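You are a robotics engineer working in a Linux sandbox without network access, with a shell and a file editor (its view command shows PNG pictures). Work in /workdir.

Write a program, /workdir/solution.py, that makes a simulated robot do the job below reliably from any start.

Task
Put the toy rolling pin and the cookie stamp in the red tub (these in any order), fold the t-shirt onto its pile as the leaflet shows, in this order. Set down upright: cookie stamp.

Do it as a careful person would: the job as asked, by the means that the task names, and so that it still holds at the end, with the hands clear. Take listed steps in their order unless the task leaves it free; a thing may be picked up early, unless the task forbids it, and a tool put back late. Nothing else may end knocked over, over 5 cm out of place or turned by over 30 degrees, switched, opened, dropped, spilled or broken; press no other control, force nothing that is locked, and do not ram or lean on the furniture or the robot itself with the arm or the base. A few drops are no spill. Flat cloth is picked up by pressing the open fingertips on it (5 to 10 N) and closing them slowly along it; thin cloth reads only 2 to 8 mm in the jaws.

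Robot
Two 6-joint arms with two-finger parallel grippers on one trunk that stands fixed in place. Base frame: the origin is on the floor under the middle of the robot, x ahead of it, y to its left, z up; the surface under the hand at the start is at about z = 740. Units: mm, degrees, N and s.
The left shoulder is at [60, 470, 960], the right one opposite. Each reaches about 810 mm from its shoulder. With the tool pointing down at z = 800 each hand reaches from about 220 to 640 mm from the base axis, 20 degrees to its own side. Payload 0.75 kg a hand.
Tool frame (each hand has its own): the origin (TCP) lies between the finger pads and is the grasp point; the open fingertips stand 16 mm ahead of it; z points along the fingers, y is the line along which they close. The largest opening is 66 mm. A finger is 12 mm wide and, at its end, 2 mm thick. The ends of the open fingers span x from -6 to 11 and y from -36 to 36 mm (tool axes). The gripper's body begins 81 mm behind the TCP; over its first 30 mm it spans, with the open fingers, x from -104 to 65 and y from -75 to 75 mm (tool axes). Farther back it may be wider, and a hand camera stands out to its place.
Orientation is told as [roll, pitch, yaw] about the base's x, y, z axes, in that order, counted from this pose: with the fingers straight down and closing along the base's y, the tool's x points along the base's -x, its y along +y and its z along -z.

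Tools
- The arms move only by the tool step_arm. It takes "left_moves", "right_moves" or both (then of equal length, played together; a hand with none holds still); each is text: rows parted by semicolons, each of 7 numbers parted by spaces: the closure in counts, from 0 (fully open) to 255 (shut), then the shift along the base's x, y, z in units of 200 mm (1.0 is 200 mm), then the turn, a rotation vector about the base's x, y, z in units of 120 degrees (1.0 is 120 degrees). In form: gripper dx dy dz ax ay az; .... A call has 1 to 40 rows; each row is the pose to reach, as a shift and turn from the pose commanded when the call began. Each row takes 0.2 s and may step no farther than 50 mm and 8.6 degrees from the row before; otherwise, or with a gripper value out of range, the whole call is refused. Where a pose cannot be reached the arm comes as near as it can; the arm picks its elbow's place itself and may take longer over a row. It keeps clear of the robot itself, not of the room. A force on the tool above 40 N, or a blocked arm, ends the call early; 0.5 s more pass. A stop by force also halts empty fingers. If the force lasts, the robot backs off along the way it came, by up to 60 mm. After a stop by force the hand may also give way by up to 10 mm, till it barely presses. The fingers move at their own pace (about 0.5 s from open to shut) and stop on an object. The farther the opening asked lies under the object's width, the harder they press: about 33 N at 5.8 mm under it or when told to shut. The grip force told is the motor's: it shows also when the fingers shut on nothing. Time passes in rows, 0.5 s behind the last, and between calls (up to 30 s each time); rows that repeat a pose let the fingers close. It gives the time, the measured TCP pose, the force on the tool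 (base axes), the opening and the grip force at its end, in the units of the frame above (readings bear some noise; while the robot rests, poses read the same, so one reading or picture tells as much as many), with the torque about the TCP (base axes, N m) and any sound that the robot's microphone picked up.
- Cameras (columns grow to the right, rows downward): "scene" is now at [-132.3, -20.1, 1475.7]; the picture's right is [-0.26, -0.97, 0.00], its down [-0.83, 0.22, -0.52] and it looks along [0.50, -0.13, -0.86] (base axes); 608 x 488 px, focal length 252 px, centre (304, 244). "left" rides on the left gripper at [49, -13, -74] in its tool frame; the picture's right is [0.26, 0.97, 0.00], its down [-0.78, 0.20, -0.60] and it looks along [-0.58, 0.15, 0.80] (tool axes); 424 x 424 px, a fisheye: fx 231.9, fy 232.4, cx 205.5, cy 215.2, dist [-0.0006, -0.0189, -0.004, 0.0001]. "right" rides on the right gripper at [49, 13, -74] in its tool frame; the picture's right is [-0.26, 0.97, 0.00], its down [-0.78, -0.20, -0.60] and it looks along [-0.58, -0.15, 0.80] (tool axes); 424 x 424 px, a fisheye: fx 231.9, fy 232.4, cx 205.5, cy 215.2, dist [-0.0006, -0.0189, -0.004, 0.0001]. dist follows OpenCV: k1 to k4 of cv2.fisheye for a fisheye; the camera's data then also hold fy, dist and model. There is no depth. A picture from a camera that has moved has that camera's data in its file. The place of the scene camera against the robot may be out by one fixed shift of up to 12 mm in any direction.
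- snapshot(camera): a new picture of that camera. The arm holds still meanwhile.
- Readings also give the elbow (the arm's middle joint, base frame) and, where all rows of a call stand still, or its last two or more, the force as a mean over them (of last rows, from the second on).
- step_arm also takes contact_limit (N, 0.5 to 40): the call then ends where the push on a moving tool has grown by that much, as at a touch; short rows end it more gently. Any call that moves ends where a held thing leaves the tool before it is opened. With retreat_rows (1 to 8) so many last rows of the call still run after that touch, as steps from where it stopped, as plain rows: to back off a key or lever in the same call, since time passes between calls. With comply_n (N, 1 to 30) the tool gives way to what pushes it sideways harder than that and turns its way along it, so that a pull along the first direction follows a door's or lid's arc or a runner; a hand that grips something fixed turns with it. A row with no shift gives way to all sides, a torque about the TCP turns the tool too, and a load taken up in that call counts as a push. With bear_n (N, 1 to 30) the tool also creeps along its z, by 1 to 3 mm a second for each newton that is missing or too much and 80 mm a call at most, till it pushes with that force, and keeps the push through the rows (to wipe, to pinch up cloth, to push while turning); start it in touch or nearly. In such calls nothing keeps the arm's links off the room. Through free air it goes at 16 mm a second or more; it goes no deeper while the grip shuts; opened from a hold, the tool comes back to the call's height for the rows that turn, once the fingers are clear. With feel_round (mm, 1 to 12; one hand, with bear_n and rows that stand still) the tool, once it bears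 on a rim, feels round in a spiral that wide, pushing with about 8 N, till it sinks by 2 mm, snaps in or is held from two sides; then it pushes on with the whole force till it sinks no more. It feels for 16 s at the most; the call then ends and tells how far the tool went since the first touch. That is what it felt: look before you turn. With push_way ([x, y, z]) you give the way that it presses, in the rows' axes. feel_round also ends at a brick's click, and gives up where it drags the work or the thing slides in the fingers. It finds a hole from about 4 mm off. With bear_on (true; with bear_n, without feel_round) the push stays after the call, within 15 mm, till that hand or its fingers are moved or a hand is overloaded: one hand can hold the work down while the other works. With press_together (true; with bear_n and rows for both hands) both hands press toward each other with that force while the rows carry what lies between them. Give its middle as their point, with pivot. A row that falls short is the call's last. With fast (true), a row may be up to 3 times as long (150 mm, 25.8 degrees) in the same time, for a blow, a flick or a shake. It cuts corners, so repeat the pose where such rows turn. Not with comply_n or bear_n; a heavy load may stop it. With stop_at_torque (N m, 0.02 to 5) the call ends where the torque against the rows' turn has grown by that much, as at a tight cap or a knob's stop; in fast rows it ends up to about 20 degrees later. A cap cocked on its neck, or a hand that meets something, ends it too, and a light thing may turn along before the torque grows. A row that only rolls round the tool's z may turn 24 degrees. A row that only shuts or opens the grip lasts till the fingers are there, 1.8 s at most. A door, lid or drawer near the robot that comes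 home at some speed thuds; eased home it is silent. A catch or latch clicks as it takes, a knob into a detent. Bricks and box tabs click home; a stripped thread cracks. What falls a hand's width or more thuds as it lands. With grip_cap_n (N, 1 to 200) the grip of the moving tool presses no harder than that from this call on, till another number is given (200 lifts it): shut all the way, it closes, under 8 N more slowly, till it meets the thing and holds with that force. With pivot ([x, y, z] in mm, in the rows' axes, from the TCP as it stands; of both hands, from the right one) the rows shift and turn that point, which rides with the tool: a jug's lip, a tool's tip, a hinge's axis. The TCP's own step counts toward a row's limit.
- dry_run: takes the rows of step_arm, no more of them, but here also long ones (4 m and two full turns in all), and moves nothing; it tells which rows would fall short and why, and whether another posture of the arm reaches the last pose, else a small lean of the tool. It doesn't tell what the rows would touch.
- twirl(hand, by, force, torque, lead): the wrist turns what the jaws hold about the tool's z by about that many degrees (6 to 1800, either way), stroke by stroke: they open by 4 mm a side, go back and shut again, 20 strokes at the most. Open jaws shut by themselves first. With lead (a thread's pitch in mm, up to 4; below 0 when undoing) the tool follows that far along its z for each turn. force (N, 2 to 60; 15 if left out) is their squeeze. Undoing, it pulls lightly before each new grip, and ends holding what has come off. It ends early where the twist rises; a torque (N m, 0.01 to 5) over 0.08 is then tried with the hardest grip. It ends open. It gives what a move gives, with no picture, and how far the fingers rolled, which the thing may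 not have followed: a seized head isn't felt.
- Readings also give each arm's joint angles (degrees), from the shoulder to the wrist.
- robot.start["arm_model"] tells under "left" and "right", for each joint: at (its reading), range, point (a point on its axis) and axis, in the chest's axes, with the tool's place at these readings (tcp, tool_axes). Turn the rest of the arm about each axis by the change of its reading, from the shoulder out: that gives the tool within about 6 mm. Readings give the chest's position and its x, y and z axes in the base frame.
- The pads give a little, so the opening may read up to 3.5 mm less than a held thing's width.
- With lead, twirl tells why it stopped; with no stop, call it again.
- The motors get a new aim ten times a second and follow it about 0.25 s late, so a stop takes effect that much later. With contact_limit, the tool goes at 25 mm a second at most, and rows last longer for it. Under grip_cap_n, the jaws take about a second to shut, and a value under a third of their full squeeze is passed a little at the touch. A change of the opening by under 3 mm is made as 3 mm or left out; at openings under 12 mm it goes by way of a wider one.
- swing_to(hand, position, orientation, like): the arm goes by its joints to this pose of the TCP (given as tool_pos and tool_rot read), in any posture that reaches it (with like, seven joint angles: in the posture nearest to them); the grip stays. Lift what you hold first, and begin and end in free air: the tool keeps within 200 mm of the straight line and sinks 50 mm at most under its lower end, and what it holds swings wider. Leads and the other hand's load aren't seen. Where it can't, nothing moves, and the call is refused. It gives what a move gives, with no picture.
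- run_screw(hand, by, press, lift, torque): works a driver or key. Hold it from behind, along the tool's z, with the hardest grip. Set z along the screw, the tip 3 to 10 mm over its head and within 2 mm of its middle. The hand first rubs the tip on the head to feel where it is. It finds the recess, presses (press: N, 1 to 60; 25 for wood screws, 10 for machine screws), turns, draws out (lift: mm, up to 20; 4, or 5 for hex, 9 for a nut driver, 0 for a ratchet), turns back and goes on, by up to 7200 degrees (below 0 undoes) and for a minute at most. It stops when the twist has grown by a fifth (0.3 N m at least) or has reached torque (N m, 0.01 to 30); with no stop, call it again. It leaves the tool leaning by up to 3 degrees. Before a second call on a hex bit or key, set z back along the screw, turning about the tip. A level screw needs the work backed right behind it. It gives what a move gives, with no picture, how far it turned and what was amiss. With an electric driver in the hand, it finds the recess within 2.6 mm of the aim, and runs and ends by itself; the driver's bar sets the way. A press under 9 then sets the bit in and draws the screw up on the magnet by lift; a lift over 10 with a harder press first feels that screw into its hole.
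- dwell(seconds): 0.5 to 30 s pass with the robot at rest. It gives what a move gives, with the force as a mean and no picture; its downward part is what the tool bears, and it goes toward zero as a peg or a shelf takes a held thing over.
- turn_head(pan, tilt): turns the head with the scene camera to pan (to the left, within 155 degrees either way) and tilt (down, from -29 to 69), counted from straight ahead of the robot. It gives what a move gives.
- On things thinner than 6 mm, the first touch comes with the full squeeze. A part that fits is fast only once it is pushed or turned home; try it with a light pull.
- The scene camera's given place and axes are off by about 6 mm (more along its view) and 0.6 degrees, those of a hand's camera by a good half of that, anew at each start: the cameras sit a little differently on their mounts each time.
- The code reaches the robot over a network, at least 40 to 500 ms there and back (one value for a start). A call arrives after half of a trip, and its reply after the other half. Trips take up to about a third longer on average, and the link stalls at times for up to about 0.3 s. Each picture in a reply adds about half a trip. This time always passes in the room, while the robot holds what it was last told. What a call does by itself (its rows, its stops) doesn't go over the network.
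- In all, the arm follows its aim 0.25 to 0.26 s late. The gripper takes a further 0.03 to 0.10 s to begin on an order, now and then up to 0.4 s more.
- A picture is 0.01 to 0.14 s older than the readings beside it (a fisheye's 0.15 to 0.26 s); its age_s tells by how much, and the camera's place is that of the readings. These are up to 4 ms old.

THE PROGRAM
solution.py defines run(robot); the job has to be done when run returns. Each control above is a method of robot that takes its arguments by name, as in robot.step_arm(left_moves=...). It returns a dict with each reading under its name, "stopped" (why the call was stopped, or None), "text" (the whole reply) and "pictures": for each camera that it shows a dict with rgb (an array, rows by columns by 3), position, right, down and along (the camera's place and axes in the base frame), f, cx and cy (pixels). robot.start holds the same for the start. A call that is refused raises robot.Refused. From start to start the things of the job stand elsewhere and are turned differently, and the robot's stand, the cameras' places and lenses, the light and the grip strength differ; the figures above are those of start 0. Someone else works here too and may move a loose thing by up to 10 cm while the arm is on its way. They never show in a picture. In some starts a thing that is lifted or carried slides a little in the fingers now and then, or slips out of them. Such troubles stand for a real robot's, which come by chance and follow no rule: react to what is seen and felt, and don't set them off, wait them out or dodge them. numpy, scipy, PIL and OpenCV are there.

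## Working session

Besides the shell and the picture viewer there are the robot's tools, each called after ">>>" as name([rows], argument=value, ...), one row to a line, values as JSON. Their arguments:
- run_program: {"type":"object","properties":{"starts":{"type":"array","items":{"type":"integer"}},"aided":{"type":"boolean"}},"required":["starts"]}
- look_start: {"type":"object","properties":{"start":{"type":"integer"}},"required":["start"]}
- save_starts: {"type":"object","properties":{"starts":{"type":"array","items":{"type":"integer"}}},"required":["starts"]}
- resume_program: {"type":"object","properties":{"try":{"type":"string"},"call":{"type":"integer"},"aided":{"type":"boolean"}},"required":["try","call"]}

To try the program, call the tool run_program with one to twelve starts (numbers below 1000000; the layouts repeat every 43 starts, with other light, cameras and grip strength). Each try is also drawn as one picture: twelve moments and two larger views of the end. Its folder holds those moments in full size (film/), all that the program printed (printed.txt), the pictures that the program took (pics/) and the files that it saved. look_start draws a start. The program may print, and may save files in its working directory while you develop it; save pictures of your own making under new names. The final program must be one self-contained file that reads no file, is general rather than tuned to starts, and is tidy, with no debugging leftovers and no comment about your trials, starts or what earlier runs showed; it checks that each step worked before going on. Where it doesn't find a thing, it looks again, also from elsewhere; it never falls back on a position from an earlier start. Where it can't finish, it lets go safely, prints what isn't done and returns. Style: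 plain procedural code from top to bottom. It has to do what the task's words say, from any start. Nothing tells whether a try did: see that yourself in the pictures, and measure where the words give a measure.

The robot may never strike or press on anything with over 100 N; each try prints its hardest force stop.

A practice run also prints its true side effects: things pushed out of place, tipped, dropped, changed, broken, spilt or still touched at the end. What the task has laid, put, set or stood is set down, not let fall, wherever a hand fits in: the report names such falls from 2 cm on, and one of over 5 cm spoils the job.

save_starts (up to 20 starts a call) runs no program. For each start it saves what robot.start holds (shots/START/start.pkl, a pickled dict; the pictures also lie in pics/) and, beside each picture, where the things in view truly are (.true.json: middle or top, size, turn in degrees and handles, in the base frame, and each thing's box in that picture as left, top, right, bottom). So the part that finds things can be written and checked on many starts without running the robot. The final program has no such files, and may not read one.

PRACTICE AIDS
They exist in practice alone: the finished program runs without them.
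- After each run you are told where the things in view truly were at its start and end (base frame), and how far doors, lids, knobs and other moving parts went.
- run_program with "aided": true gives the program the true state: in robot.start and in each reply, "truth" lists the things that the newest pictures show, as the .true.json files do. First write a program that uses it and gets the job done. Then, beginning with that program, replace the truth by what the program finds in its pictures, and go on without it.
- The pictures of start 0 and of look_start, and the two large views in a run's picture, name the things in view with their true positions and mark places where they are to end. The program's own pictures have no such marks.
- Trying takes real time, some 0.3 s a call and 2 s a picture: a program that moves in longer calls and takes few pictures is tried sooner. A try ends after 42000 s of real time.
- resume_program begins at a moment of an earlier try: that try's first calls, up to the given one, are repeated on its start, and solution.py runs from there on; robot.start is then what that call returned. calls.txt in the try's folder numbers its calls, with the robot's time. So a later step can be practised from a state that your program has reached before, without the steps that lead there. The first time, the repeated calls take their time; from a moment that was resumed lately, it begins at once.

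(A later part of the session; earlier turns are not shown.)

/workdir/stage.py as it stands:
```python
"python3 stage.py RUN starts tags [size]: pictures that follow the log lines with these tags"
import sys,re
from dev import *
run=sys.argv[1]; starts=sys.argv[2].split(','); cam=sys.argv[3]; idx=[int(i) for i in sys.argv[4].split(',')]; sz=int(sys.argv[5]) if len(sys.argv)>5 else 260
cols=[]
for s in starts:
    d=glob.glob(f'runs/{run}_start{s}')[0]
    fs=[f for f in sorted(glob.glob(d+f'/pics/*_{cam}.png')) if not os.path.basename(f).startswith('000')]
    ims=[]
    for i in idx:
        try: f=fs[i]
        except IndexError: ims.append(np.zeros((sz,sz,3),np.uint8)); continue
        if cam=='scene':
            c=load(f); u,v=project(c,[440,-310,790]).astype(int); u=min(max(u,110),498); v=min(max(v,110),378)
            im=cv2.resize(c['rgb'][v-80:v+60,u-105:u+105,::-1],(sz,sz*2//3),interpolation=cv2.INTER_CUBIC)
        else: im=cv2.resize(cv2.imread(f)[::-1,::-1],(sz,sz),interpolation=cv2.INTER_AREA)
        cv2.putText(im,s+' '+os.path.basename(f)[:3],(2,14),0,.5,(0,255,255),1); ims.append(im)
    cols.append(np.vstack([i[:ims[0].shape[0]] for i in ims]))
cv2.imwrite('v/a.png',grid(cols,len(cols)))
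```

View /workdir/v/a.png

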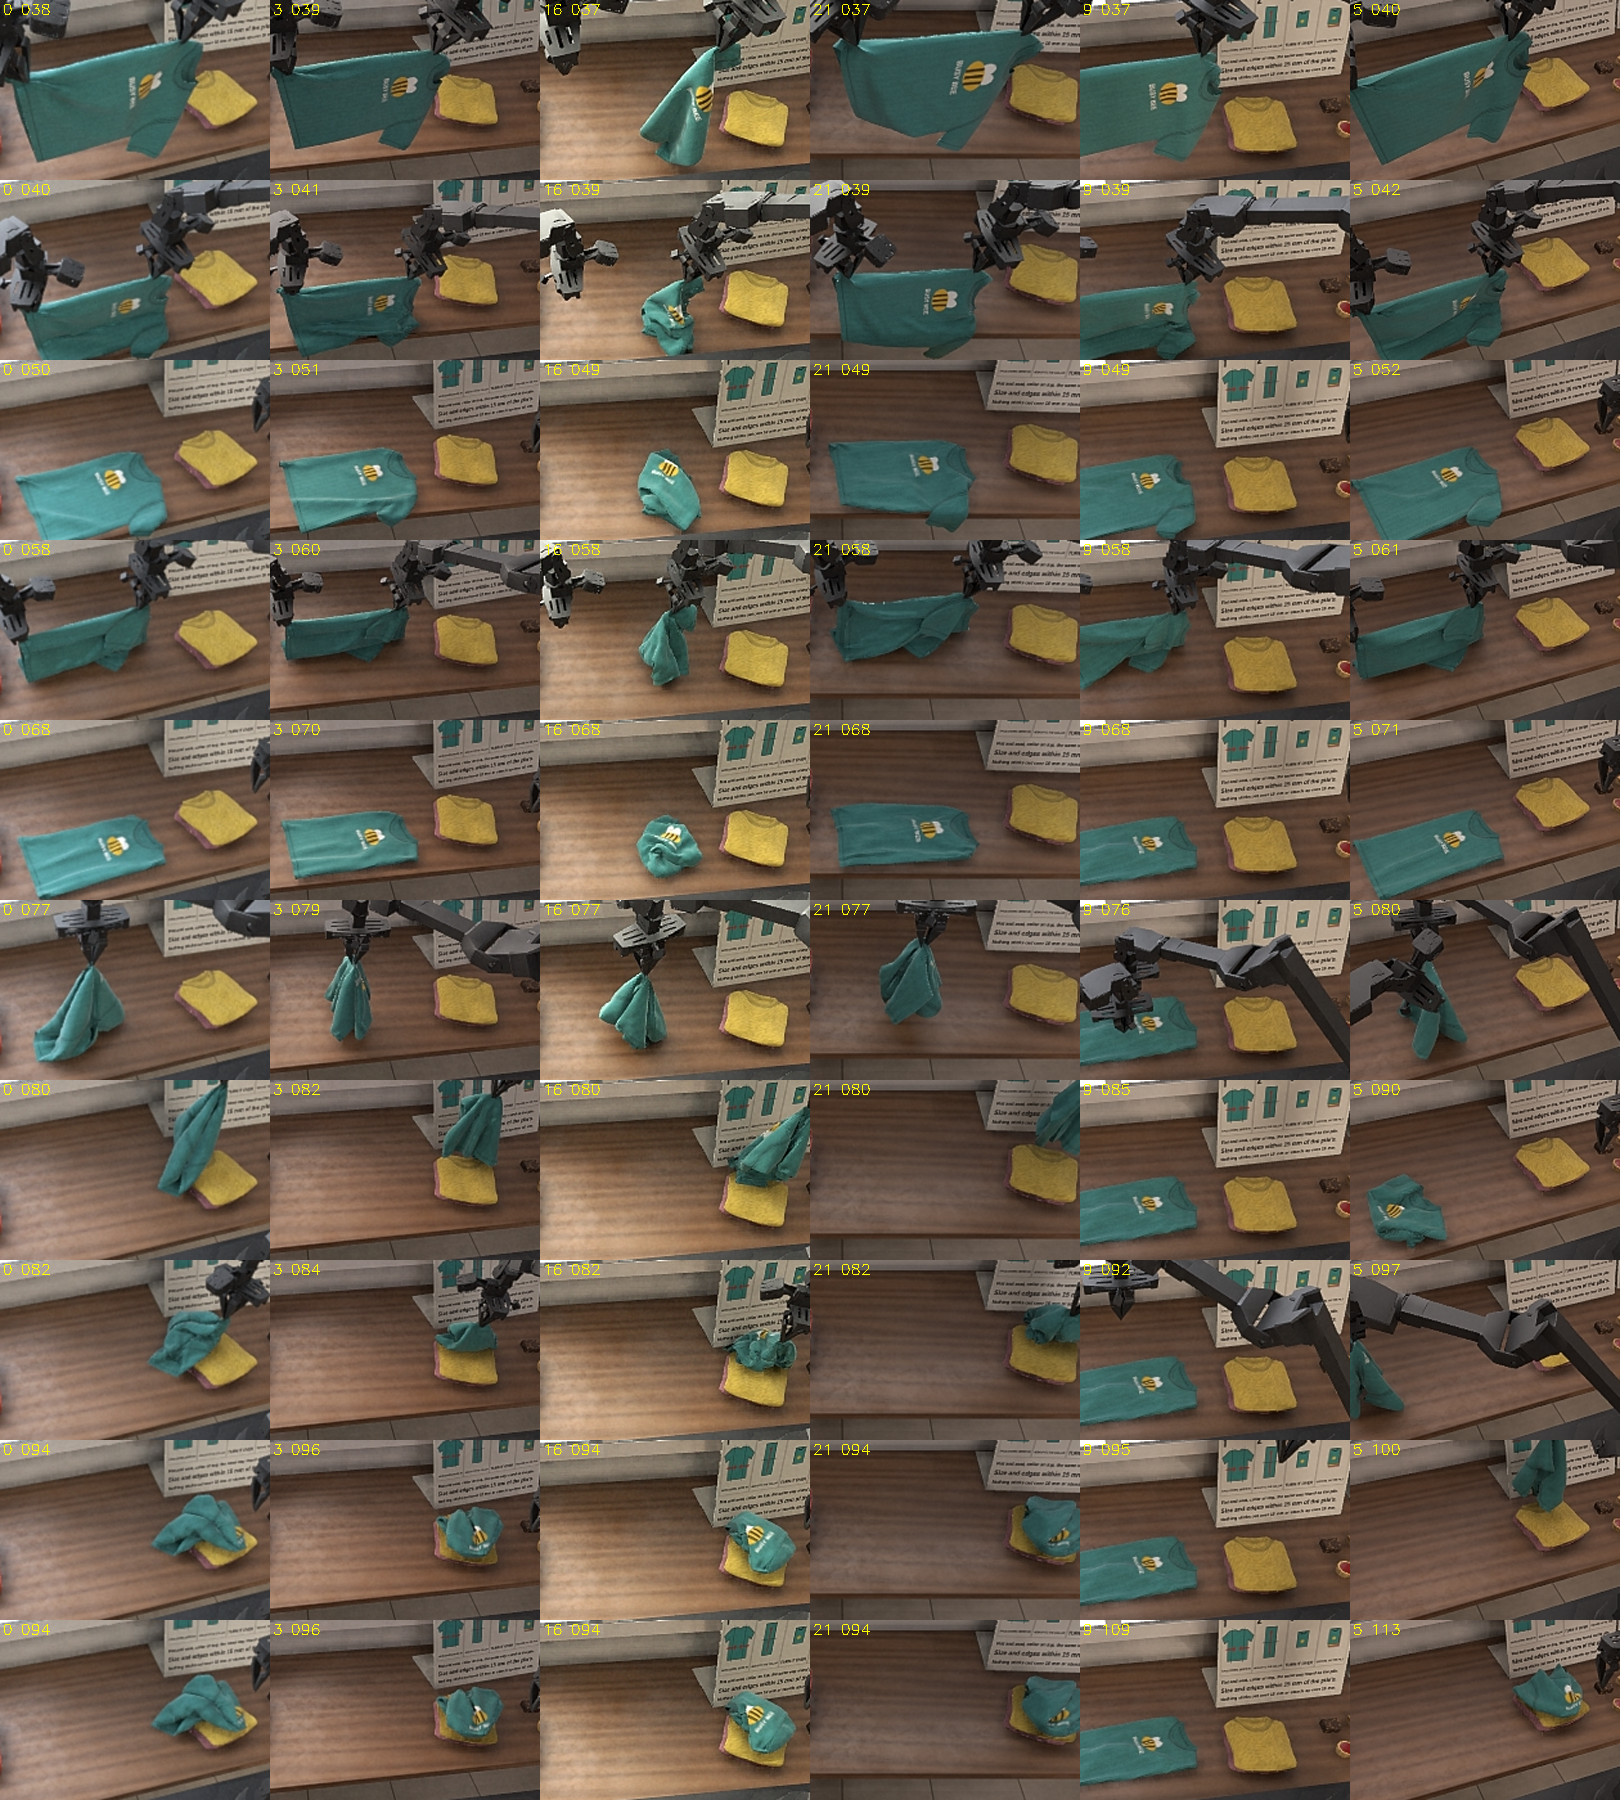

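```bash
cd /workdir && python3 stage.py 009 2,7,10,6,15,24 scene 3,4,5,6,7,8,9,-1 270; cp v/a.png v/b.png; python3 stage.py 009 6,15,24 right 2,5,7,8,9,10,11,12 300; python3 - <<'E'
import cv2,numpy as np
a=cv2.imread('/workdir/v/a.png'); h=a.shape[0]//2
cv2.imwrite('/workdir/v/a.png',np.hstack([a[:h],a[h:]]))
E
grep -E "pinch|stopped|!|>" runs/009_start{2,7,10,6,15,24}/log.txt | cut -c10-190
```

```text
start2/log.txt:#21  37.4 [147] pinch l cmd [324,-80,739,5,16,1] err [-1,2,3] F [1,-3,5] w 3.7 g 29 q [70,65,0,42,-17,68,80] 
start2/log.txt:#27  48.4 [397] pinch r cmd [581,-17,735,13,36,9] err [1,-1,11] F [-5,-5,7] w 3.4 g 20 q [47,65,0,47,-31,38,53] 
start2/log.txt:#44  82.3 [820] pinch r cmd [653,-152,730,70,15,37] err [-1,2,10] F [0,0,8] w 0.0 g 25 q [19,67,0,45,43,48,-76] 
start2/log.txt:#44  82.3 [820] pinch l cmd [536,97,737,-80,2,-4] err [-6,1,3] F [-2,2,13] w 0.0 g 24 q [37,65,0,40,4,72,-44] 
start2/log.txt:#54 100.5 [934] over l cmd [336,63,754,10,0,0] err [7,59,64] F [4,-5,-2] w 41.9 g 0 q [51,31,0,90,-1,62,63] stopped in row 15 (left hand): the force on the tool passe
start2/log.txt:#54 100.5 [934] over r cmd [439,80,759,14,35,9] err [6,-99,64] F [5,7,-3] w 46.8 g 0 q [58,42,0,74,-31,47,65] stopped in row 15 (left hand): the force on the tool pas
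start2/log.txt:     > right hand out of reach, approached as far as the arm can: row 14 (row 14: the arm would meet the other arm; short by 9.0 mm and 0.0 degrees)
start2/log.txt:     ! short down right -9 [435, 149, 741, 11, 30, 4, 44]
start2/log.txt:#55 102.5 [936] down l cmd [331,21,736,11,-1,3] err [24,108,71] F [2,-3,0] w 45.0 g 0 q [50,33,0,89,-2,62,68] stopped in row 7 (right hand): the force on the tool pas
start2/log.txt:#55 102.5 [936] down r cmd [435,149,741,11,46,30] err [29,-165,70] F [5,8,-1] w 43.7 g 0 q [57,48,0,66,-31,51,63] stopped in row 7 (right hand): the force on the tool
start2/log.txt:#58 106.0 [941] pinch l cmd [355,129,795,17,-1,4] err [2,-2,8] F [0,1,1] w 0.0 g 24 q [50,33,0,90,-2,60,68] 
start2/log.txt:#58 106.0 [941] pinch r cmd [464,-16,798,11,30,2] err [1,1,10] F [0,-2,1] w 0.0 g 24 q [57,48,0,67,-32,50,64] 
start2/log.txt:#59 107.5 [942] hem l cmd [337,60,910,17,8,1] err [31,63,-113] F [1,-2,-1] w 0.0 g 24 q [51,34,0,89,-6,59,77] stopped in row 4 (right hand): the force on the tool pas
start2/log.txt:#59 107.5 [942] hem r cmd [439,78,910,11,8,26] err [28,-84,-135] F [8,11,-2] w 0.0 g 0 q [53,54,0,58,-14,52,47] stopped in row 4 (right hand): the force on the tool p
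start2/log.txt:     > left hand out of reach, approached as far as the arm can: row 5 (row 5: the arm would meet the other arm; short by 13.0 mm and 0.0 degrees)
start2/log.txt:     > right hand out of reach, approached as far as the arm can: row 13 (row 13: the arm would meet the other arm; short by 24.0 mm and 1.0 degrees)
start2/log.txt:     > right hand out of reach, approached as far as the arm can: row 1 (row 1: the arm would meet the other arm; short by 6.0 mm and 0.0 degrees)
start2/log.txt:#73 129.6 [966] pinch r cmd [332,28,871,11,24,9] err [0,2,2] F [0,0,2] w 0.0 g 24 q [68,35,0,76,-24,53,70] 
start2/log.txt:     > right hand out of reach, approached as far as the arm can: row 5 (row 5: the arm would meet the other arm; short by 25.0 mm and 0.0 degrees)
start7/log.txt:#21  35.1 [132] pinch l cmd [323,-78,734,5,16,1] err [2,0,10] F [-2,8,8] w 3.0 g 27 q [70,65,0,40,-17,70,80] 
start7/log.txt:#27  49.4 [470] pinch r cmd [579,-20,737,12,35,8] err [3,0,10] F [-1,-2,8] w 3.3 g 30 q [47,66,0,46,-31,40,53] 
start7/log.txt:#44  92.0 [1049] pinch r cmd [652,-154,737,70,14,36] err [0,3,11] F [-2,0,8] w 0.0 g 4 q [19,67,0,44,42,50,-73] 
start7/log.txt:#44  92.0 [1049] pinch l cmd [533,98,737,-80,1,-4] err [-4,1,4] F [-15,11,8] w 0.0 g 23 q [37,66,0,38,3,74,-44] 
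start7/log.txt:#54 111.4 [1167] over l cmd [341,55,754,11,0,0] err [0,64,74] F [2,-3,0] w 42.9 g 0 q [52,29,0,91,-1,62,61] stopped in row 15 (left hand): the force on the tool passe
start7/log.txt:#54 111.4 [1167] over r cmd [443,75,759,11,37,7] err [-7,-102,77] F [-2,-5,-1] w 46.6 g 0 q [58,39,0,79,-35,46,70] stopped in row 15 (left hand): the force on the too
start7/log.txt:     > right hand out of reach, approached as far as the arm can: row 14 (row 14: the arm would meet the other arm; short by 17.0 mm and 1.0 degrees)
start7/log.txt:     ! short down right -15 [448, 147, 741, 9, 32, 5, 44]
start7/log.txt:#55 113.4 [1169] down l cmd [341,10,736,9,-1,2] err [18,121,72] F [4,-5,-1] w 42.9 g 0 q [50,33,0,89,-2,63,66] stopped in row 7 (right hand): the force on the tool pa
start7/log.txt:#55 113.4 [1169] down r cmd [448,147,741,9,47,28] err [13,-171,73] F [5,8,-1] w 43.7 g 0 q [57,46,0,70,-35,50,69] stopped in row 7 (right hand): the force on the tool
start7/log.txt:#58 116.8 [1173] pinch l cmd [359,131,796,15,-1,5] err [1,-1,9] F [-1,2,1] w 0.0 g 25 q [50,33,0,89,-2,62,66] 
start7/log.txt:#58 116.8 [1173] pinch r cmd [460,-25,802,8,32,1] err [1,2,10] F [3,4,0] w 0.0 g 23 q [57,46,0,71,-36,49,69] 
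start7/log.txt:#59 118.2 [1174] hem l cmd [340,58,909,15,8,2] err [32,69,-112] F [4,-5,-2] w 0.0 g 25 q [50,35,0,88,-6,60,75] stopped in row 4 (right hand): the force on the tool pa
start7/log.txt:#59 118.2 [1174] hem r cmd [442,79,909,8,8,26] err [26,-93,-126] F [6,8,-2] w 0.0 g 0 q [53,52,0,61,-18,52,52] stopped in row 4 (right hand): the force on the tool pa
start7/log.txt:     > left hand out of reach, approached as far as the arm can: row 4 (row 4: the arm would meet the other arm; short by 5.0 mm and 0.0 degrees)
start7/log.txt:     > the right wrist leant on something, up to 5 N
start7/log.txt:     > right hand out of reach, approached as far as the arm can: row 15 (row 15: the arm would meet the other arm; short by 23.0 mm and 1.0 degrees)
start7/log.txt:     > right hand out of reach, approached as far as the arm can: row 5 (row 5: the arm would meet the other arm; short by 8.0 mm and 0.0 degrees)
start7/log.txt:#73 139.6 [1198] pinch r cmd [393,75,847,9,27,8] err [-9,6,-13] F [-5,-16,5] w 0.0 g 26 q [66,54,0,48,-24,62,63] 
start7/log.txt:     > right hand out of reach, approached as far as the arm can: row 1 (row 1: the arm would meet the other arm; short by 16.0 mm and 0.0 degrees)
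start10/log.txt:#21  39.7 [259] pinch l cmd [323,-130,741,-20,29,-11] err [3,-1,11] F [0,1,9] w 7.5 g 3 q [74,65,0,43,-31,55,68] 
start10/log.txt:#27  54.5 [567] pinch r cmd [604,-78,736,12,25,6] err [1,2,10] F [4,4,9] w 6.5 g 3 q [39,65,0,43,-14,48,34] 
start10/log.txt:#44  87.4 [983] pinch r cmd [653,-203,738,75,9,30] err [-1,0,9] F [-1,0,8] w 2.0 g 22 q [15,67,0,41,33,59,-74] 
start10/log.txt:#44  87.4 [983] pinch l cmd [533,48,727,-80,3,-15] err [0,-4,14] F [-7,4,10] w 0.0 g 19 q [38,66,0,39,13,63,-47] 
start10/log.txt:#54 105.2 [1128] over l cmd [335,18,754,10,0,0] err [11,62,65] F [6,-8,-2] w 42.0 g 0 q [54,36,0,80,-1,67,67] stopped in row 16 (left hand): the force on the tool pa
start10/log.txt:#54 105.2 [1128] over r cmd [437,37,756,10,16,3] err [6,-99,63] F [7,9,-2] w 44.0 g 0 q [51,43,0,68,-12,61,46] stopped in row 16 (left hand): the force on the tool p
start10/log.txt:     > left hand out of reach, approached as far as the arm can: row 15 (row 15: the arm would meet the other arm; short by 24.0 mm and 3.0 degrees)
start10/log.txt:     > right hand out of reach, approached as far as the arm can: row 15 (row 15: the arm would meet the other arm; short by 35.0 mm and 1.0 degrees)
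start10/log.txt:#55 107.2 [1130] down l cmd [327,-26,736,12,-1,3] err [32,109,73] F [4,-5,0] w 45.0 g 0 q [53,39,0,77,-2,68,73] stopped in row 8 (left hand): the force on the tool p
start10/log.txt:#55 107.2 [1130] down r cmd [433,106,738,10,26,19] err [34,-166,69] F [6,7,-1] w 44.0 g 0 q [50,49,0,59,-14,65,46] stopped in row 8 (left hand): the force on the too
start10/log.txt:#58 111.2 [1135] pinch l cmd [359,84,797,19,-1,4] err [1,-2,7] F [-2,2,1] w 0.0 g 20 q [53,39,0,78,-2,66,72] 
start10/log.txt:#58 111.2 [1135] pinch r cmd [466,-60,795,9,14,-3] err [1,0,7] F [6,5,0] w 0.0 g 18 q [50,49,0,61,-14,63,46] 
start10/log.txt:#59 113.2 [1137] hem l cmd [327,59,910,19,8,1] err [39,-8,-114] F [1,-1,0] w 0.0 g 0 q [57,43,0,73,-9,64,88] stopped in row 7 (left hand): the force on the tool pass
start10/log.txt:#59 113.2 [1137] hem r cmd [429,78,910,9,7,25] err [40,-84,-112] F [0,-4,2] w 0.0 g 18 q [47,61,0,38,6,73,34] stopped in row 7 (left hand): the force on the tool pas
start10/log.txt:#61 115.0 [1139] hem l cmd [358,-109,770,26,15,-11] err [11,125,58] F [6,-8,1] w 0.0 g 0 q [59,49,0,54,-9,80,93] stopped in row 6 (left hand): the force on the tool 
start10/log.txt:#61 115.0 [1139] hem r cmd [460,-90,770,12,2,10] err [23,46,57] F [-6,-10,-1] w 0.0 g 19 q [44,54,0,44,3,75,30] stopped in row 6 (left hand): the force on the tool p
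start10/log.txt:     > left hand out of reach, approached as far as the arm can: row 5 (row 5: the arm would meet the other arm; short by 14.0 mm and 0.0 degrees)
start10/log.txt:#73 139.7 [1361] pinch r cmd [388,28,729,10,3,1] err [1,10,15] F [-3,-6,10] w 2.8 g 7 q [58,65,0,38,-2,72,48] 
start6/log.txt:#21  41.9 [254] pinch l cmd [325,-79,734,5,16,1] err [2,-2,11] F [1,-2,11] w 4.4 g 7 q [70,64,0,42,-18,67,81] 
start6/log.txt:#27  52.9 [519] pinch r cmd [584,-20,735,11,37,7] err [0,1,9] F [-8,-8,7] w 2.4 g 33 q [47,66,0,47,-34,39,57] 
start6/log.txt:#44  91.6 [990] pinch r cmd [652,-155,742,70,13,36] err [1,4,14] F [-2,0,10] w 0.0 g 6 q [19,67,0,43,40,52,-72] 
start6/log.txt:#44  91.6 [990] pinch l cmd [533,99,737,-80,1,-4] err [-4,1,3] F [-8,5,10] w 0.0 g 25 q [37,66,0,38,3,74,-44] 
start6/log.txt:#57 119.1 [1285] pinch r cmd [389,67,739,16,14,5] err [1,0,5] F [3,5,8] w 3.4 g 22 q [62,65,0,41,-11,63,50] 
start6/log.txt:#72 148.8 [1737] pinch r cmd [439,-118,731,16,0,0] err [7,-2,15] F [-2,-6,12] w 6.1 g 19 q [42,47,0,75,0,57,26] 
start15/log.txt:#21  40.8 [159] pinch l cmd [324,-79,739,5,16,1] err [1,-1,10] F [1,-4,10] w 3.2 g 20 q [70,64,0,42,-18,68,81] 
start15/log.txt:#27  51.2 [408] pinch r cmd [584,-19,736,12,37,9] err [2,1,12] F [6,6,9] w 3.1 g 32 q [47,65,0,47,-33,38,55] 
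start15/log.txt:#44  87.4 [893] pinch r cmd [653,-153,738,70,14,36] err [-1,2,8] F [-8,-1,7] w 1.3 g 33 q [19,67,0,44,41,50,-74] 
start15/log.txt:#44  87.4 [893] pinch l cmd [534,99,737,-80,1,-4] err [-2,-1,6] F [8,-9,12] w 0.0 g 26 q [37,66,0,38,4,74,-44] 
start15/log.txt:#57 112.4 [1146] pinch r cmd [399,77,739,8,25,5] err [1,-1,8] F [-1,-2,7] w 3.1 g 33 q [65,65,0,44,-25,58,67] 
start15/log.txt:#72 148.1 [1826] pinch r cmd [428,-119,739,8,0,0] err [-1,-1,8] F [-3,-3,8] w 7.4 g 18 q [43,45,0,79,1,55,35] 
start24/log.txt:#13  22.2 [25]  l cmd [519,154,795,9,15,2] err [-185,15,34] F [1,0,0] w 0.0 g 22 q [42,17,0,112,16,45,-57] stopped in row 5 (left hand): the held thing left the tool
start24/log.txt:#21  36.2 [145] pinch l cmd [322,-128,736,-20,29,-11] err [3,-4,12] F [-3,10,9] w 2.7 g 28 q [75,68,0,40,-32,57,69] 
start24/log.txt:#27  55.0 [616] pinch r cmd [607,-81,741,12,25,5] err [2,0,10] F [-3,-3,7] w 3.2 g 17 q [39,65,0,42,-15,49,35] 
start24/log.txt:#44  87.8 [1003] pinch r cmd [654,-205,736,75,9,30] err [-1,-2,4] F [3,-1,8] w 0.0 g 22 q [15,68,0,41,33,58,-74] 
start24/log.txt:#44  87.8 [1003] pinch l cmd [531,50,735,-80,3,-15] err [2,-4,10] F [5,-5,13] w 0.0 g 22 q [38,66,0,39,11,63,-46] 
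start24/log.txt:#57 115.2 [1279] pinch r cmd [387,42,740,2,8,1] err [-1,-1,5] F [2,1,6] w 5.9 g 4 q [60,65,0,40,-6,70,60] 
start24/log.txt:#72 139.8 [1642] pinch r cmd [397,-154,733,2,0,0] err [0,1,11] F [-2,-2,11] w 5.7 g 28 q [43,38,0,93,0,48,41] 
```

View /workdir/v/b.png

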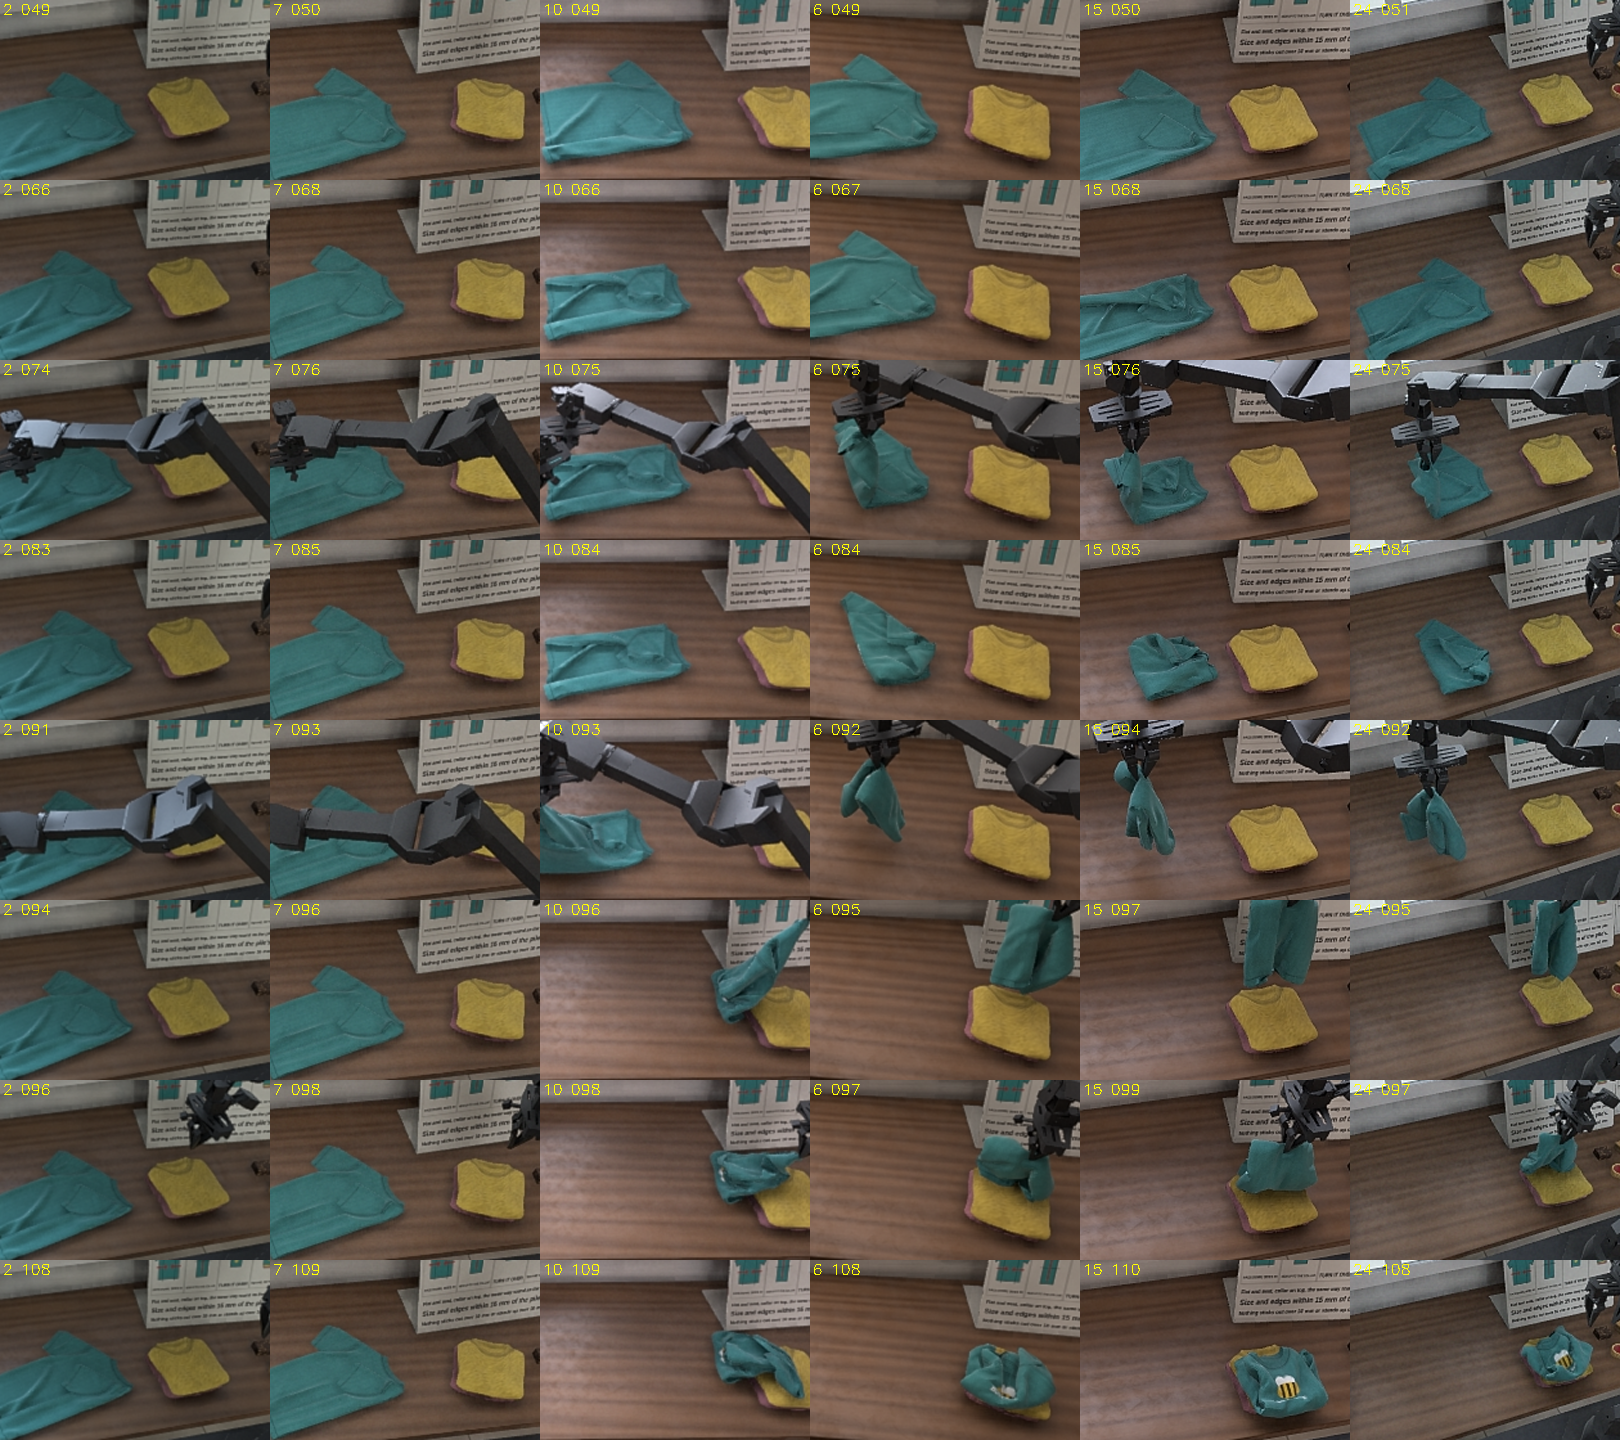

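View /workdir/v/a.png

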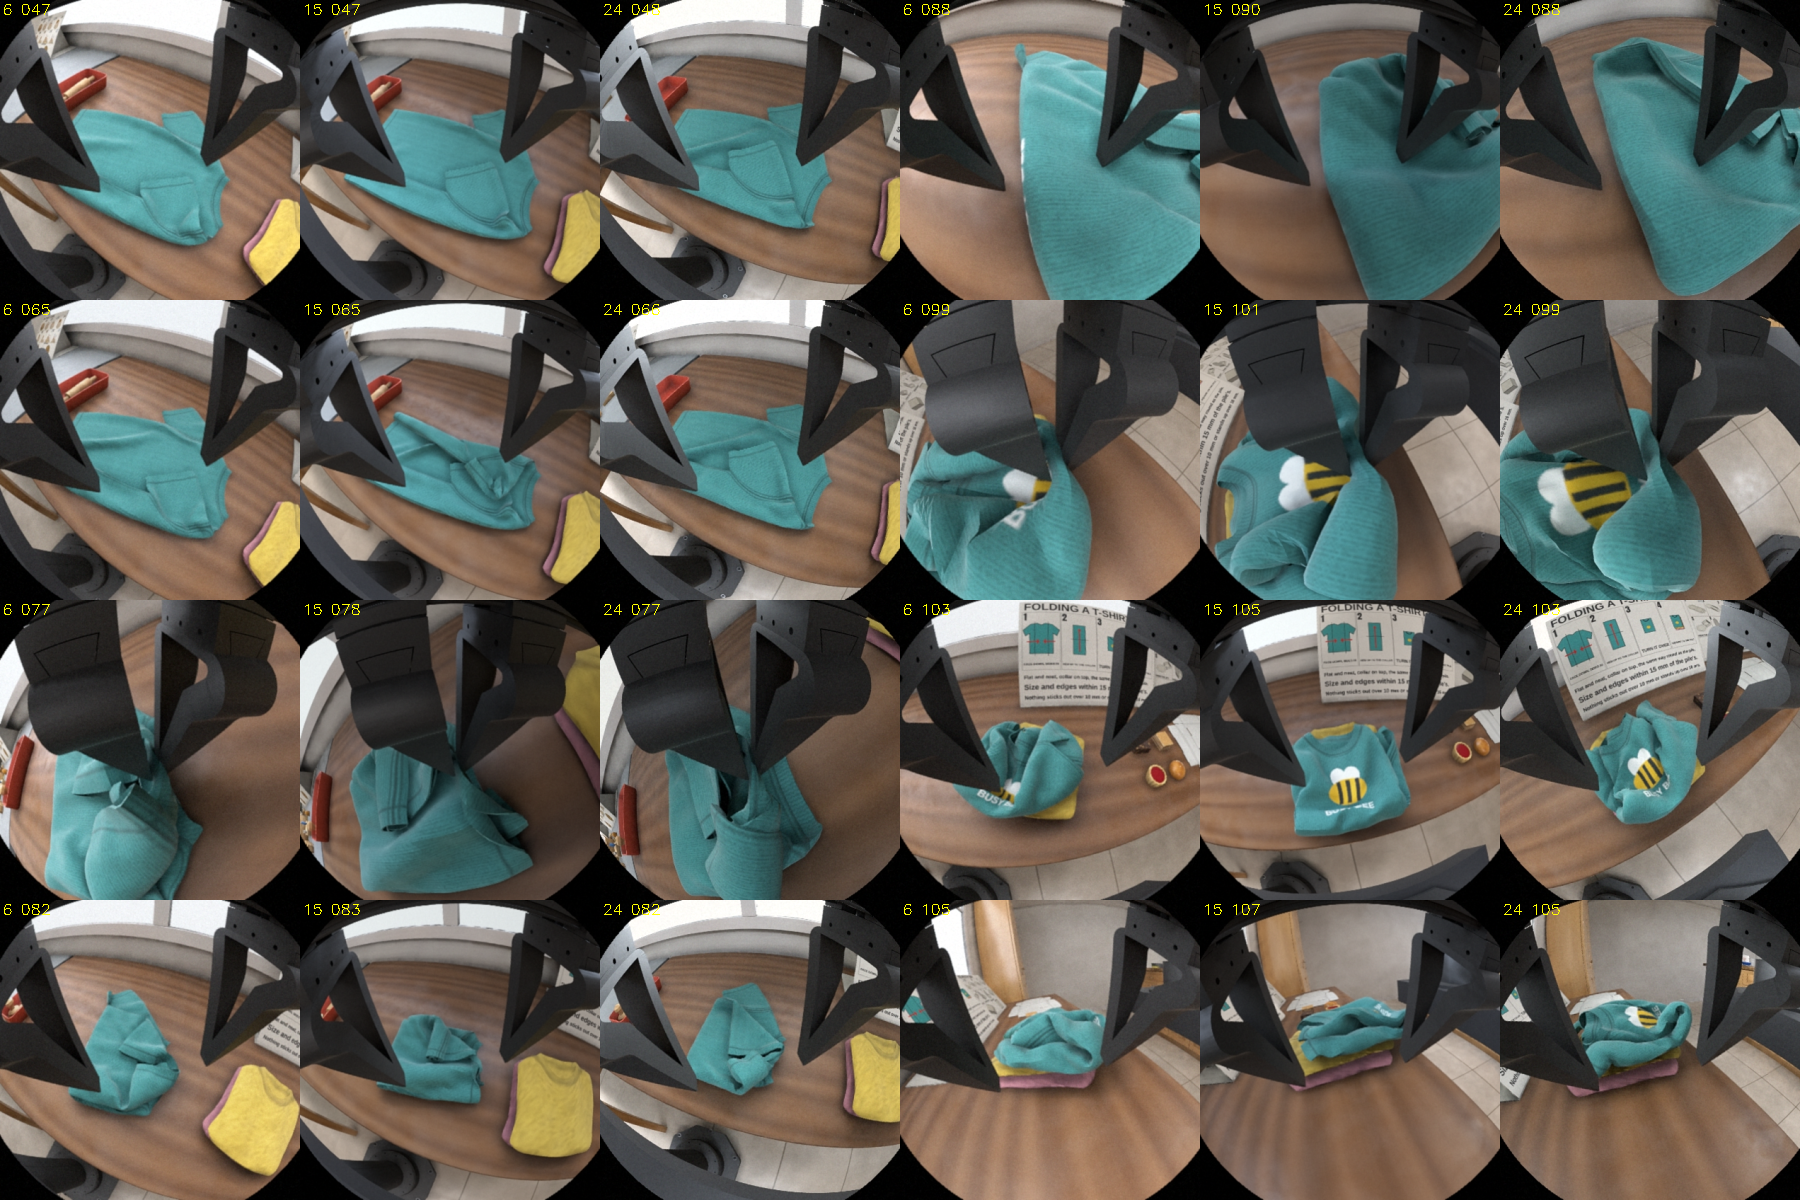

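```bash
cd /workdir && grep -E "truth (first|second|mid|hem|end)" runs/009_start{0,3,21,9,5,15,10}/log.txt | cut -c10-260; python3 stage.py 009 0,3,21,5,9 right 2,6,7,8,9 300
```

```text
start0/log.txt:   truth first {corners:[[267,-23,753],[264,-354,751],[504,-382,746],[522,12,748]],top_z:763,own_corners:[[513,14,742],[268,-23,742],[269,-313,741],[410,-266,741]],lies_open:0.79,neck:[453,-378,742]}
start0/log.txt:   truth second {corners:[[292,-16,749],[312,-374,751],[477,-387,747],[513,6,742]],top_z:762,own_corners:[[513,6,742],[307,-24,742],[415,-323,741],[401,-263,741]],lies_open:0.64,neck:[427,-379,742]}
start0/log.txt:   truth end {corners:[[340,-619,792],[539,-661,780],[572,-593,781],[463,-388,742]],top_z:854,own_corners:[[482,-454,791],[426,-499,793],[530,-547,769],[511,-499,810]],lies_open:0.32,neck:[566,-592,787]}
start3/log.txt:   truth first {corners:[[286,13,737],[304,-290,746],[527,-333,742],[538,67,748]],top_z:764,own_corners:[[529,68,742],[288,12,726],[300,-246,741],[440,-207,741]],lies_open:0.76,neck:[479,-332,742]}
start3/log.txt:   truth second {corners:[[325,26,742],[339,-326,748],[516,-334,742],[537,60,752]],top_z:763,own_corners:[[532,61,742],[376,22,741],[423,-267,743],[436,-208,741]],lies_open:0.65,neck:[463,-333,742]}
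start3/log.txt:   truth end {corners:[[372,-511,795],[531,-646,786],[571,-576,777],[526,-435,802]],top_z:829,own_corners:[[519,-461,782],[487,-614,782],[542,-586,784],[433,-523,789]],lies_open:0.25,neck:[539,-545,790]}
start21/log.txt:   truth first {corners:[[327,-22,747],[295,-345,729],[522,-389,744],[537,11,753]],top_z:770,own_corners:[[518,10,742],[365,-41,742],[292,-334,693],[430,-253,741]],lies_open:0.74,neck:[470,-382,742]}
start21/log.txt:   truth second {corners:[[320,-20,747],[349,-364,751],[499,-395,744],[523,7,745]],top_z:766,own_corners:[[501,2,742],[354,-33,742],[446,-309,741],[418,-249,741]],lies_open:0.63,neck:[449,-386,742]}
start21/log.txt:   truth end {corners:[[403,-635,792],[524,-705,797],[587,-560,793],[410,-541,798]],top_z:838,own_corners:[[551,-560,782],[516,-652,791],[557,-622,793],[574,-567,792]],lies_open:0.24,neck:[574,-615,785]}
start9/log.txt:   truth first {corners:[[248,113,752],[265,-211,748],[515,-205,741],[480,156,742]],top_z:768,own_corners:[[457,155,742],[253,114,742],[274,-170,741],[403,-122,741]],lies_open:0.74,neck:[436,-214,748]}
start9/log.txt:   truth second {corners:[[298,126,752],[313,-231,750],[509,-208,743],[475,156,747]],top_z:768,own_corners:[[453,156,742],[358,115,742],[404,-189,744],[400,-121,741]],lies_open:0.6,neck:[431,-232,742]}
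start9/log.txt:   truth mid {corners:[[298,126,752],[313,-231,750],[509,-208,743],[475,156,747]],top_z:768,own_corners:[[453,156,742],[358,115,742],[404,-189,744],[400,-121,741]],lies_open:0.6,neck:[431,-232,742]}
start9/log.txt:   truth end {corners:[[298,126,752],[313,-231,750],[509,-208,743],[475,156,747]],top_z:768,own_corners:[[453,156,742],[358,115,742],[404,-189,744],[400,-121,741]],lies_open:0.6,neck:[431,-232,742]}
start5/log.txt:   truth first {corners:[[291,8,741],[301,-305,752],[549,-337,743],[533,57,756]],top_z:765,own_corners:[[520,61,742],[296,7,731],[307,-279,741],[430,-214,741]],lies_open:0.76,neck:[497,-337,743]}
start5/log.txt:   truth second {corners:[[322,18,745],[342,-333,749],[531,-341,743],[533,52,746]],top_z:763,own_corners:[[523,55,742],[350,16,742],[426,-292,748],[426,-212,741]],lies_open:0.65,neck:[479,-339,742]}
start5/log.txt:   truth mid {corners:[[326,-158,751],[593,-113,751],[561,-4,744],[383,1,756]],top_z:792,own_corners:[[540,-66,743],[354,-78,741],[392,-175,741],[541,-124,753]],lies_open:0.33,neck:[482,-152,744]}
start5/log.txt:   truth end {corners:[[403,-531,789],[480,-652,786],[577,-687,742],[551,-448,787]],top_z:837,own_corners:[[563,-550,782],[496,-560,782],[600,-630,744],[559,-482,785]],lies_open:0.27,neck:[562,-590,816]}
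start15/log.txt:   truth first {corners:[[281,75,742],[384,-304,742],[634,-163,745],[512,116,748]],top_z:769,own_corners:[[340,86,749],[503,114,742],[634,-163,745],[470,-191,747]],lies_open:0.77,neck:[432,-282,742]}
start15/log.txt:   truth second {corners:[[307,78,742],[386,-292,749],[523,-265,747],[503,83,748]],top_z:778,own_corners:[[366,83,754],[478,86,758],[421,-211,759],[489,-191,745]],lies_open:0.52,neck:[451,-282,742]}
start15/log.txt:   truth hem {corners:[[338,-119,752],[372,-299,749],[520,-254,747],[495,-101,761]],top_z:787,own_corners:[[425,-286,742],[418,-214,782],[423,-201,762],[488,-181,745]],lies_open:0.25,neck:[449,-272,742]}
start15/log.txt:   truth end {corners:[[274,-360,802],[286,-529,792],[449,-541,788],[441,-359,792]],top_z:833,own_corners:[[447,-390,792],[443,-534,784],[363,-431,785],[361,-488,790]],lies_open:0.28,neck:[442,-439,792]}
start10/log.txt:   truth first {corners:[[289,31,750],[374,-342,742],[645,-213,742],[514,65,742]],top_z:767,own_corners:[[333,48,749],[503,62,742],[638,-223,743],[462,-221,747]],lies_open:0.76,neck:[424,-325,742]}
start10/log.txt:   truth second {corners:[[299,30,753],[401,-345,742],[538,-303,753],[494,40,744]],top_z:768,own_corners:[[340,44,753],[475,40,756],[409,-261,757],[482,-221,748]],lies_open:0.54,neck:[451,-326,742]}
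start10/log.txt:   truth hem {corners:[[299,30,753],[401,-345,742],[538,-303,753],[494,40,744]],top_z:768,own_corners:[[340,44,753],[475,40,756],[409,-261,757],[482,-221,748]],lies_open:0.54,neck:[451,-326,742]}
start10/log.txt:   truth end {corners:[[332,-585,789],[530,-547,787],[565,-449,758],[407,-424,761]],top_z:829,own_corners:[[422,-548,827],[477,-543,820],[450,-461,746],[526,-484,757]],lies_open:0.23,neck:[476,-493,742]}
```

View /workdir/v/a.png

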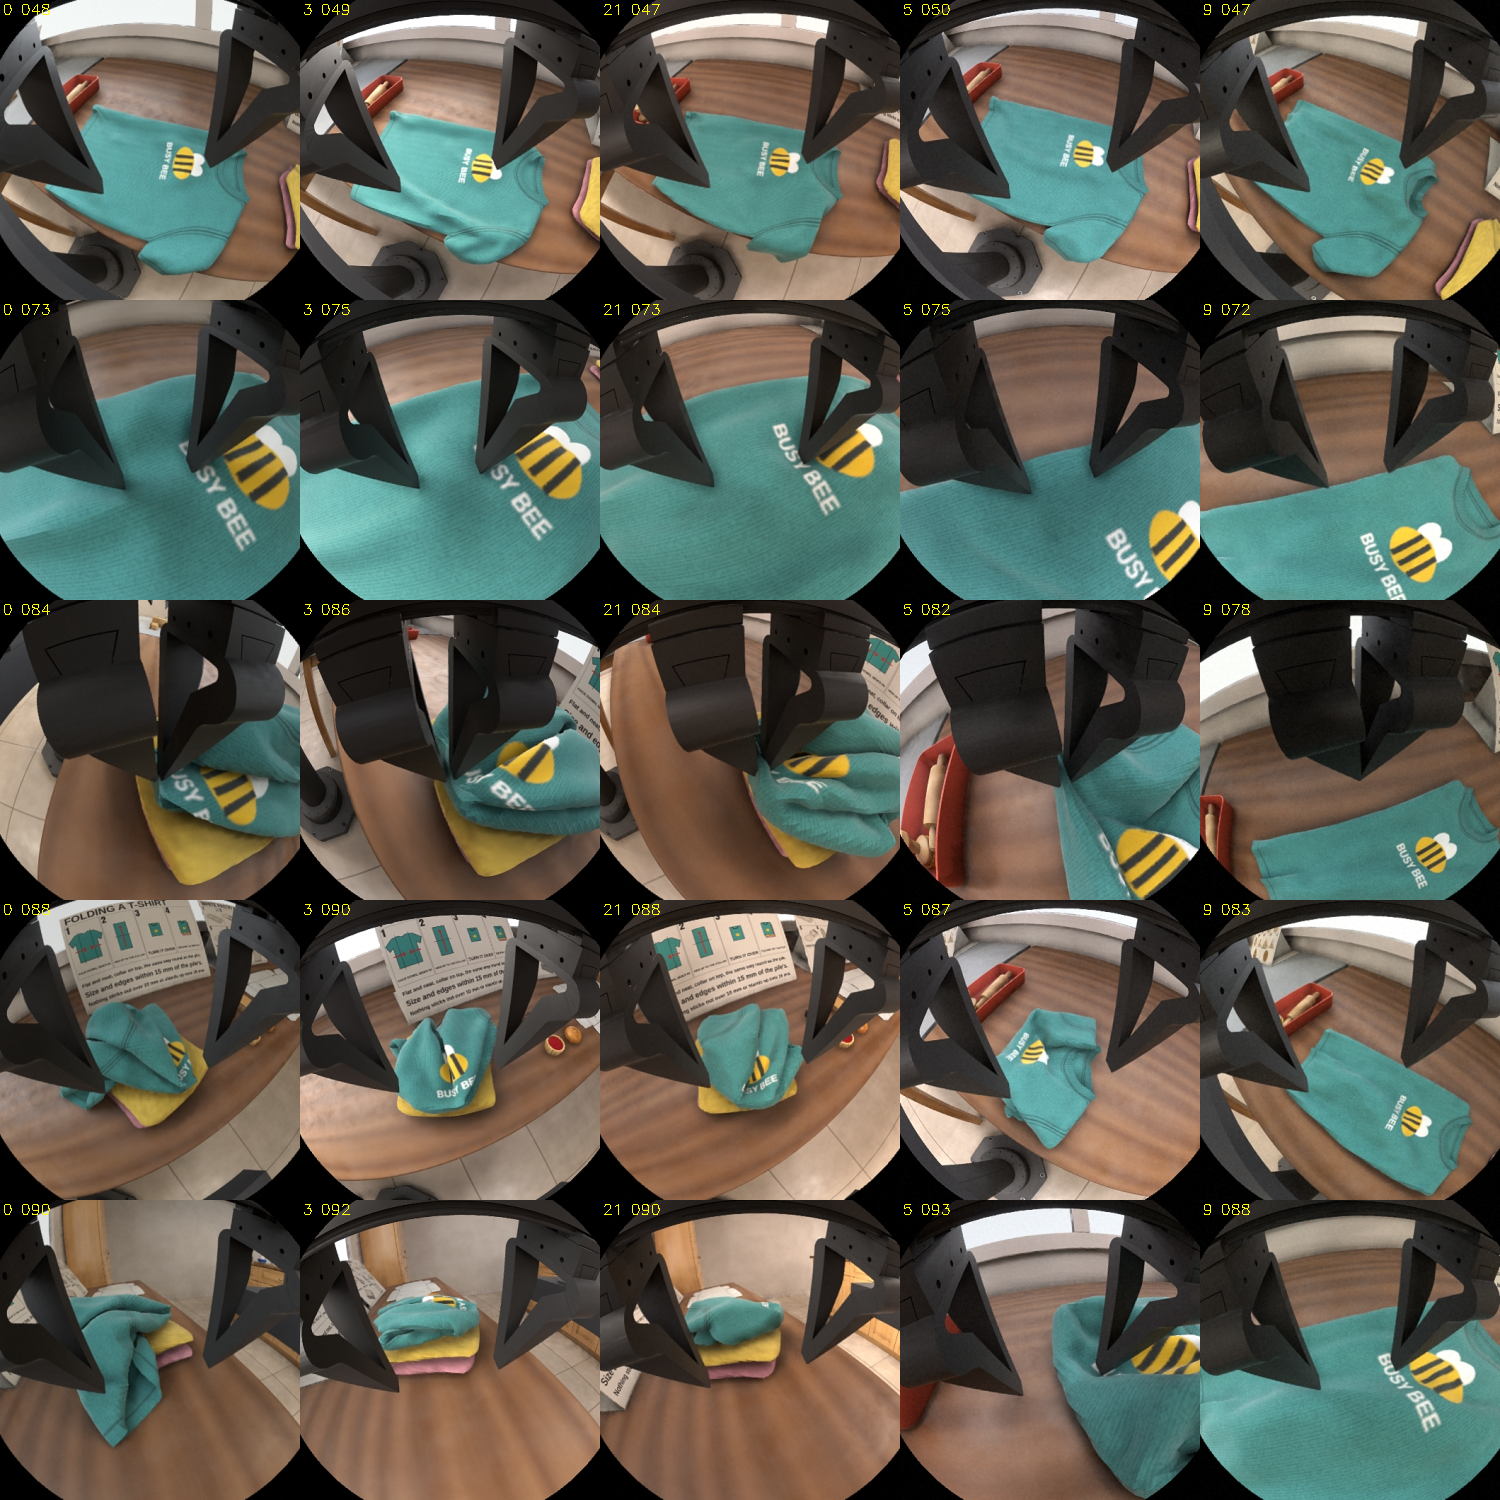

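```bash
cd /workdir && python3 stage.py 009 2,7,10,6,15,24 right 3 300; cp v/a.png v/b.png;  python3 stage.py 009 2,7,10,6,15,24 left 1,2 300; python3 -c "
import cv2,numpy as np
cv2.imwrite('v/a.png',np.vstack([cv2.imread('v/b.png'),cv2.imread('v/a.png')]))"; grep -E "#4[0-4] " runs/009_start{2,15}/log.txt | cut -c10-150
```

```text
start2/log.txt:#40  77.2 [739] over r cmd [648,-156,757,70,13,36] err [-6,-6,-1] F [-12,-5,4] w 39.1 g 0 q [18,64,0,47,39,52,-72] 
start2/log.txt:#40  77.2 [739] over l cmd [532,101,752,-80,1,-3] err [-6,5,1] F [-10,6,2] w 38.4 g 0 q [37,64,0,39,3,76,-44] 
start2/log.txt:#41  78.5 [754] down r cmd [653,-152,739,70,14,36] err [-5,-4,2] F [-4,-3,3] w 39.1 g 0 q [19,67,0,45,40,51,-73] 
start2/log.txt:#41  78.5 [754] down l cmd [536,97,734,-80,2,-4] err [-5,5,7] F [-1,2,20] w 40.0 g 5 q [37,65,0,39,3,73,-44] 
start2/log.txt:#44  82.3 [820] pinch r cmd [653,-152,730,70,15,37] err [-1,2,10] F [0,0,8] w 0.0 g 25 q [19,67,0,45,43,48,-76] 
start2/log.txt:#44  82.3 [820] pinch l cmd [536,97,737,-80,2,-4] err [-6,1,3] F [-2,2,13] w 0.0 g 24 q [37,65,0,40,4,72,-44] 
start15/log.txt:#40  82.1 [784] over r cmd [648,-156,757,70,13,36] err [-6,-4,-2] F [-10,-4,3] w 41.9 g 0 q [19,64,0,48,40,51,-72] 
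start15/log.txt:#40  82.1 [784] over l cmd [532,101,752,-80,1,-3] err [-2,3,4] F [4,-2,2] w 41.0 g 0 q [37,64,0,38,3,76,-44] 
start15/log.txt:#41  84.0 [820] down r cmd [653,-153,739,70,14,36] err [-2,-1,7] F [-10,-4,9] w 39.1 g 0 q [19,67,0,44,41,50,-73] 
start15/log.txt:#41  84.0 [820] down l cmd [534,99,734,-80,1,-4] err [0,2,9] F [8,-6,13] w 41.6 g 1 q [37,66,0,37,3,74,-44] 
start15/log.txt:#44  87.4 [893] pinch r cmd [653,-153,738,70,14,36] err [-1,2,8] F [-8,-1,7] w 1.3 g 33 q [19,67,0,44,41,50,-74] 
start15/log.txt:#44  87.4 [893] pinch l cmd [534,99,737,-80,1,-4] err [-2,-1,6] F [8,-9,12] w 0.0 g 26 q [37,66,0,38,4,74,-44] 
```

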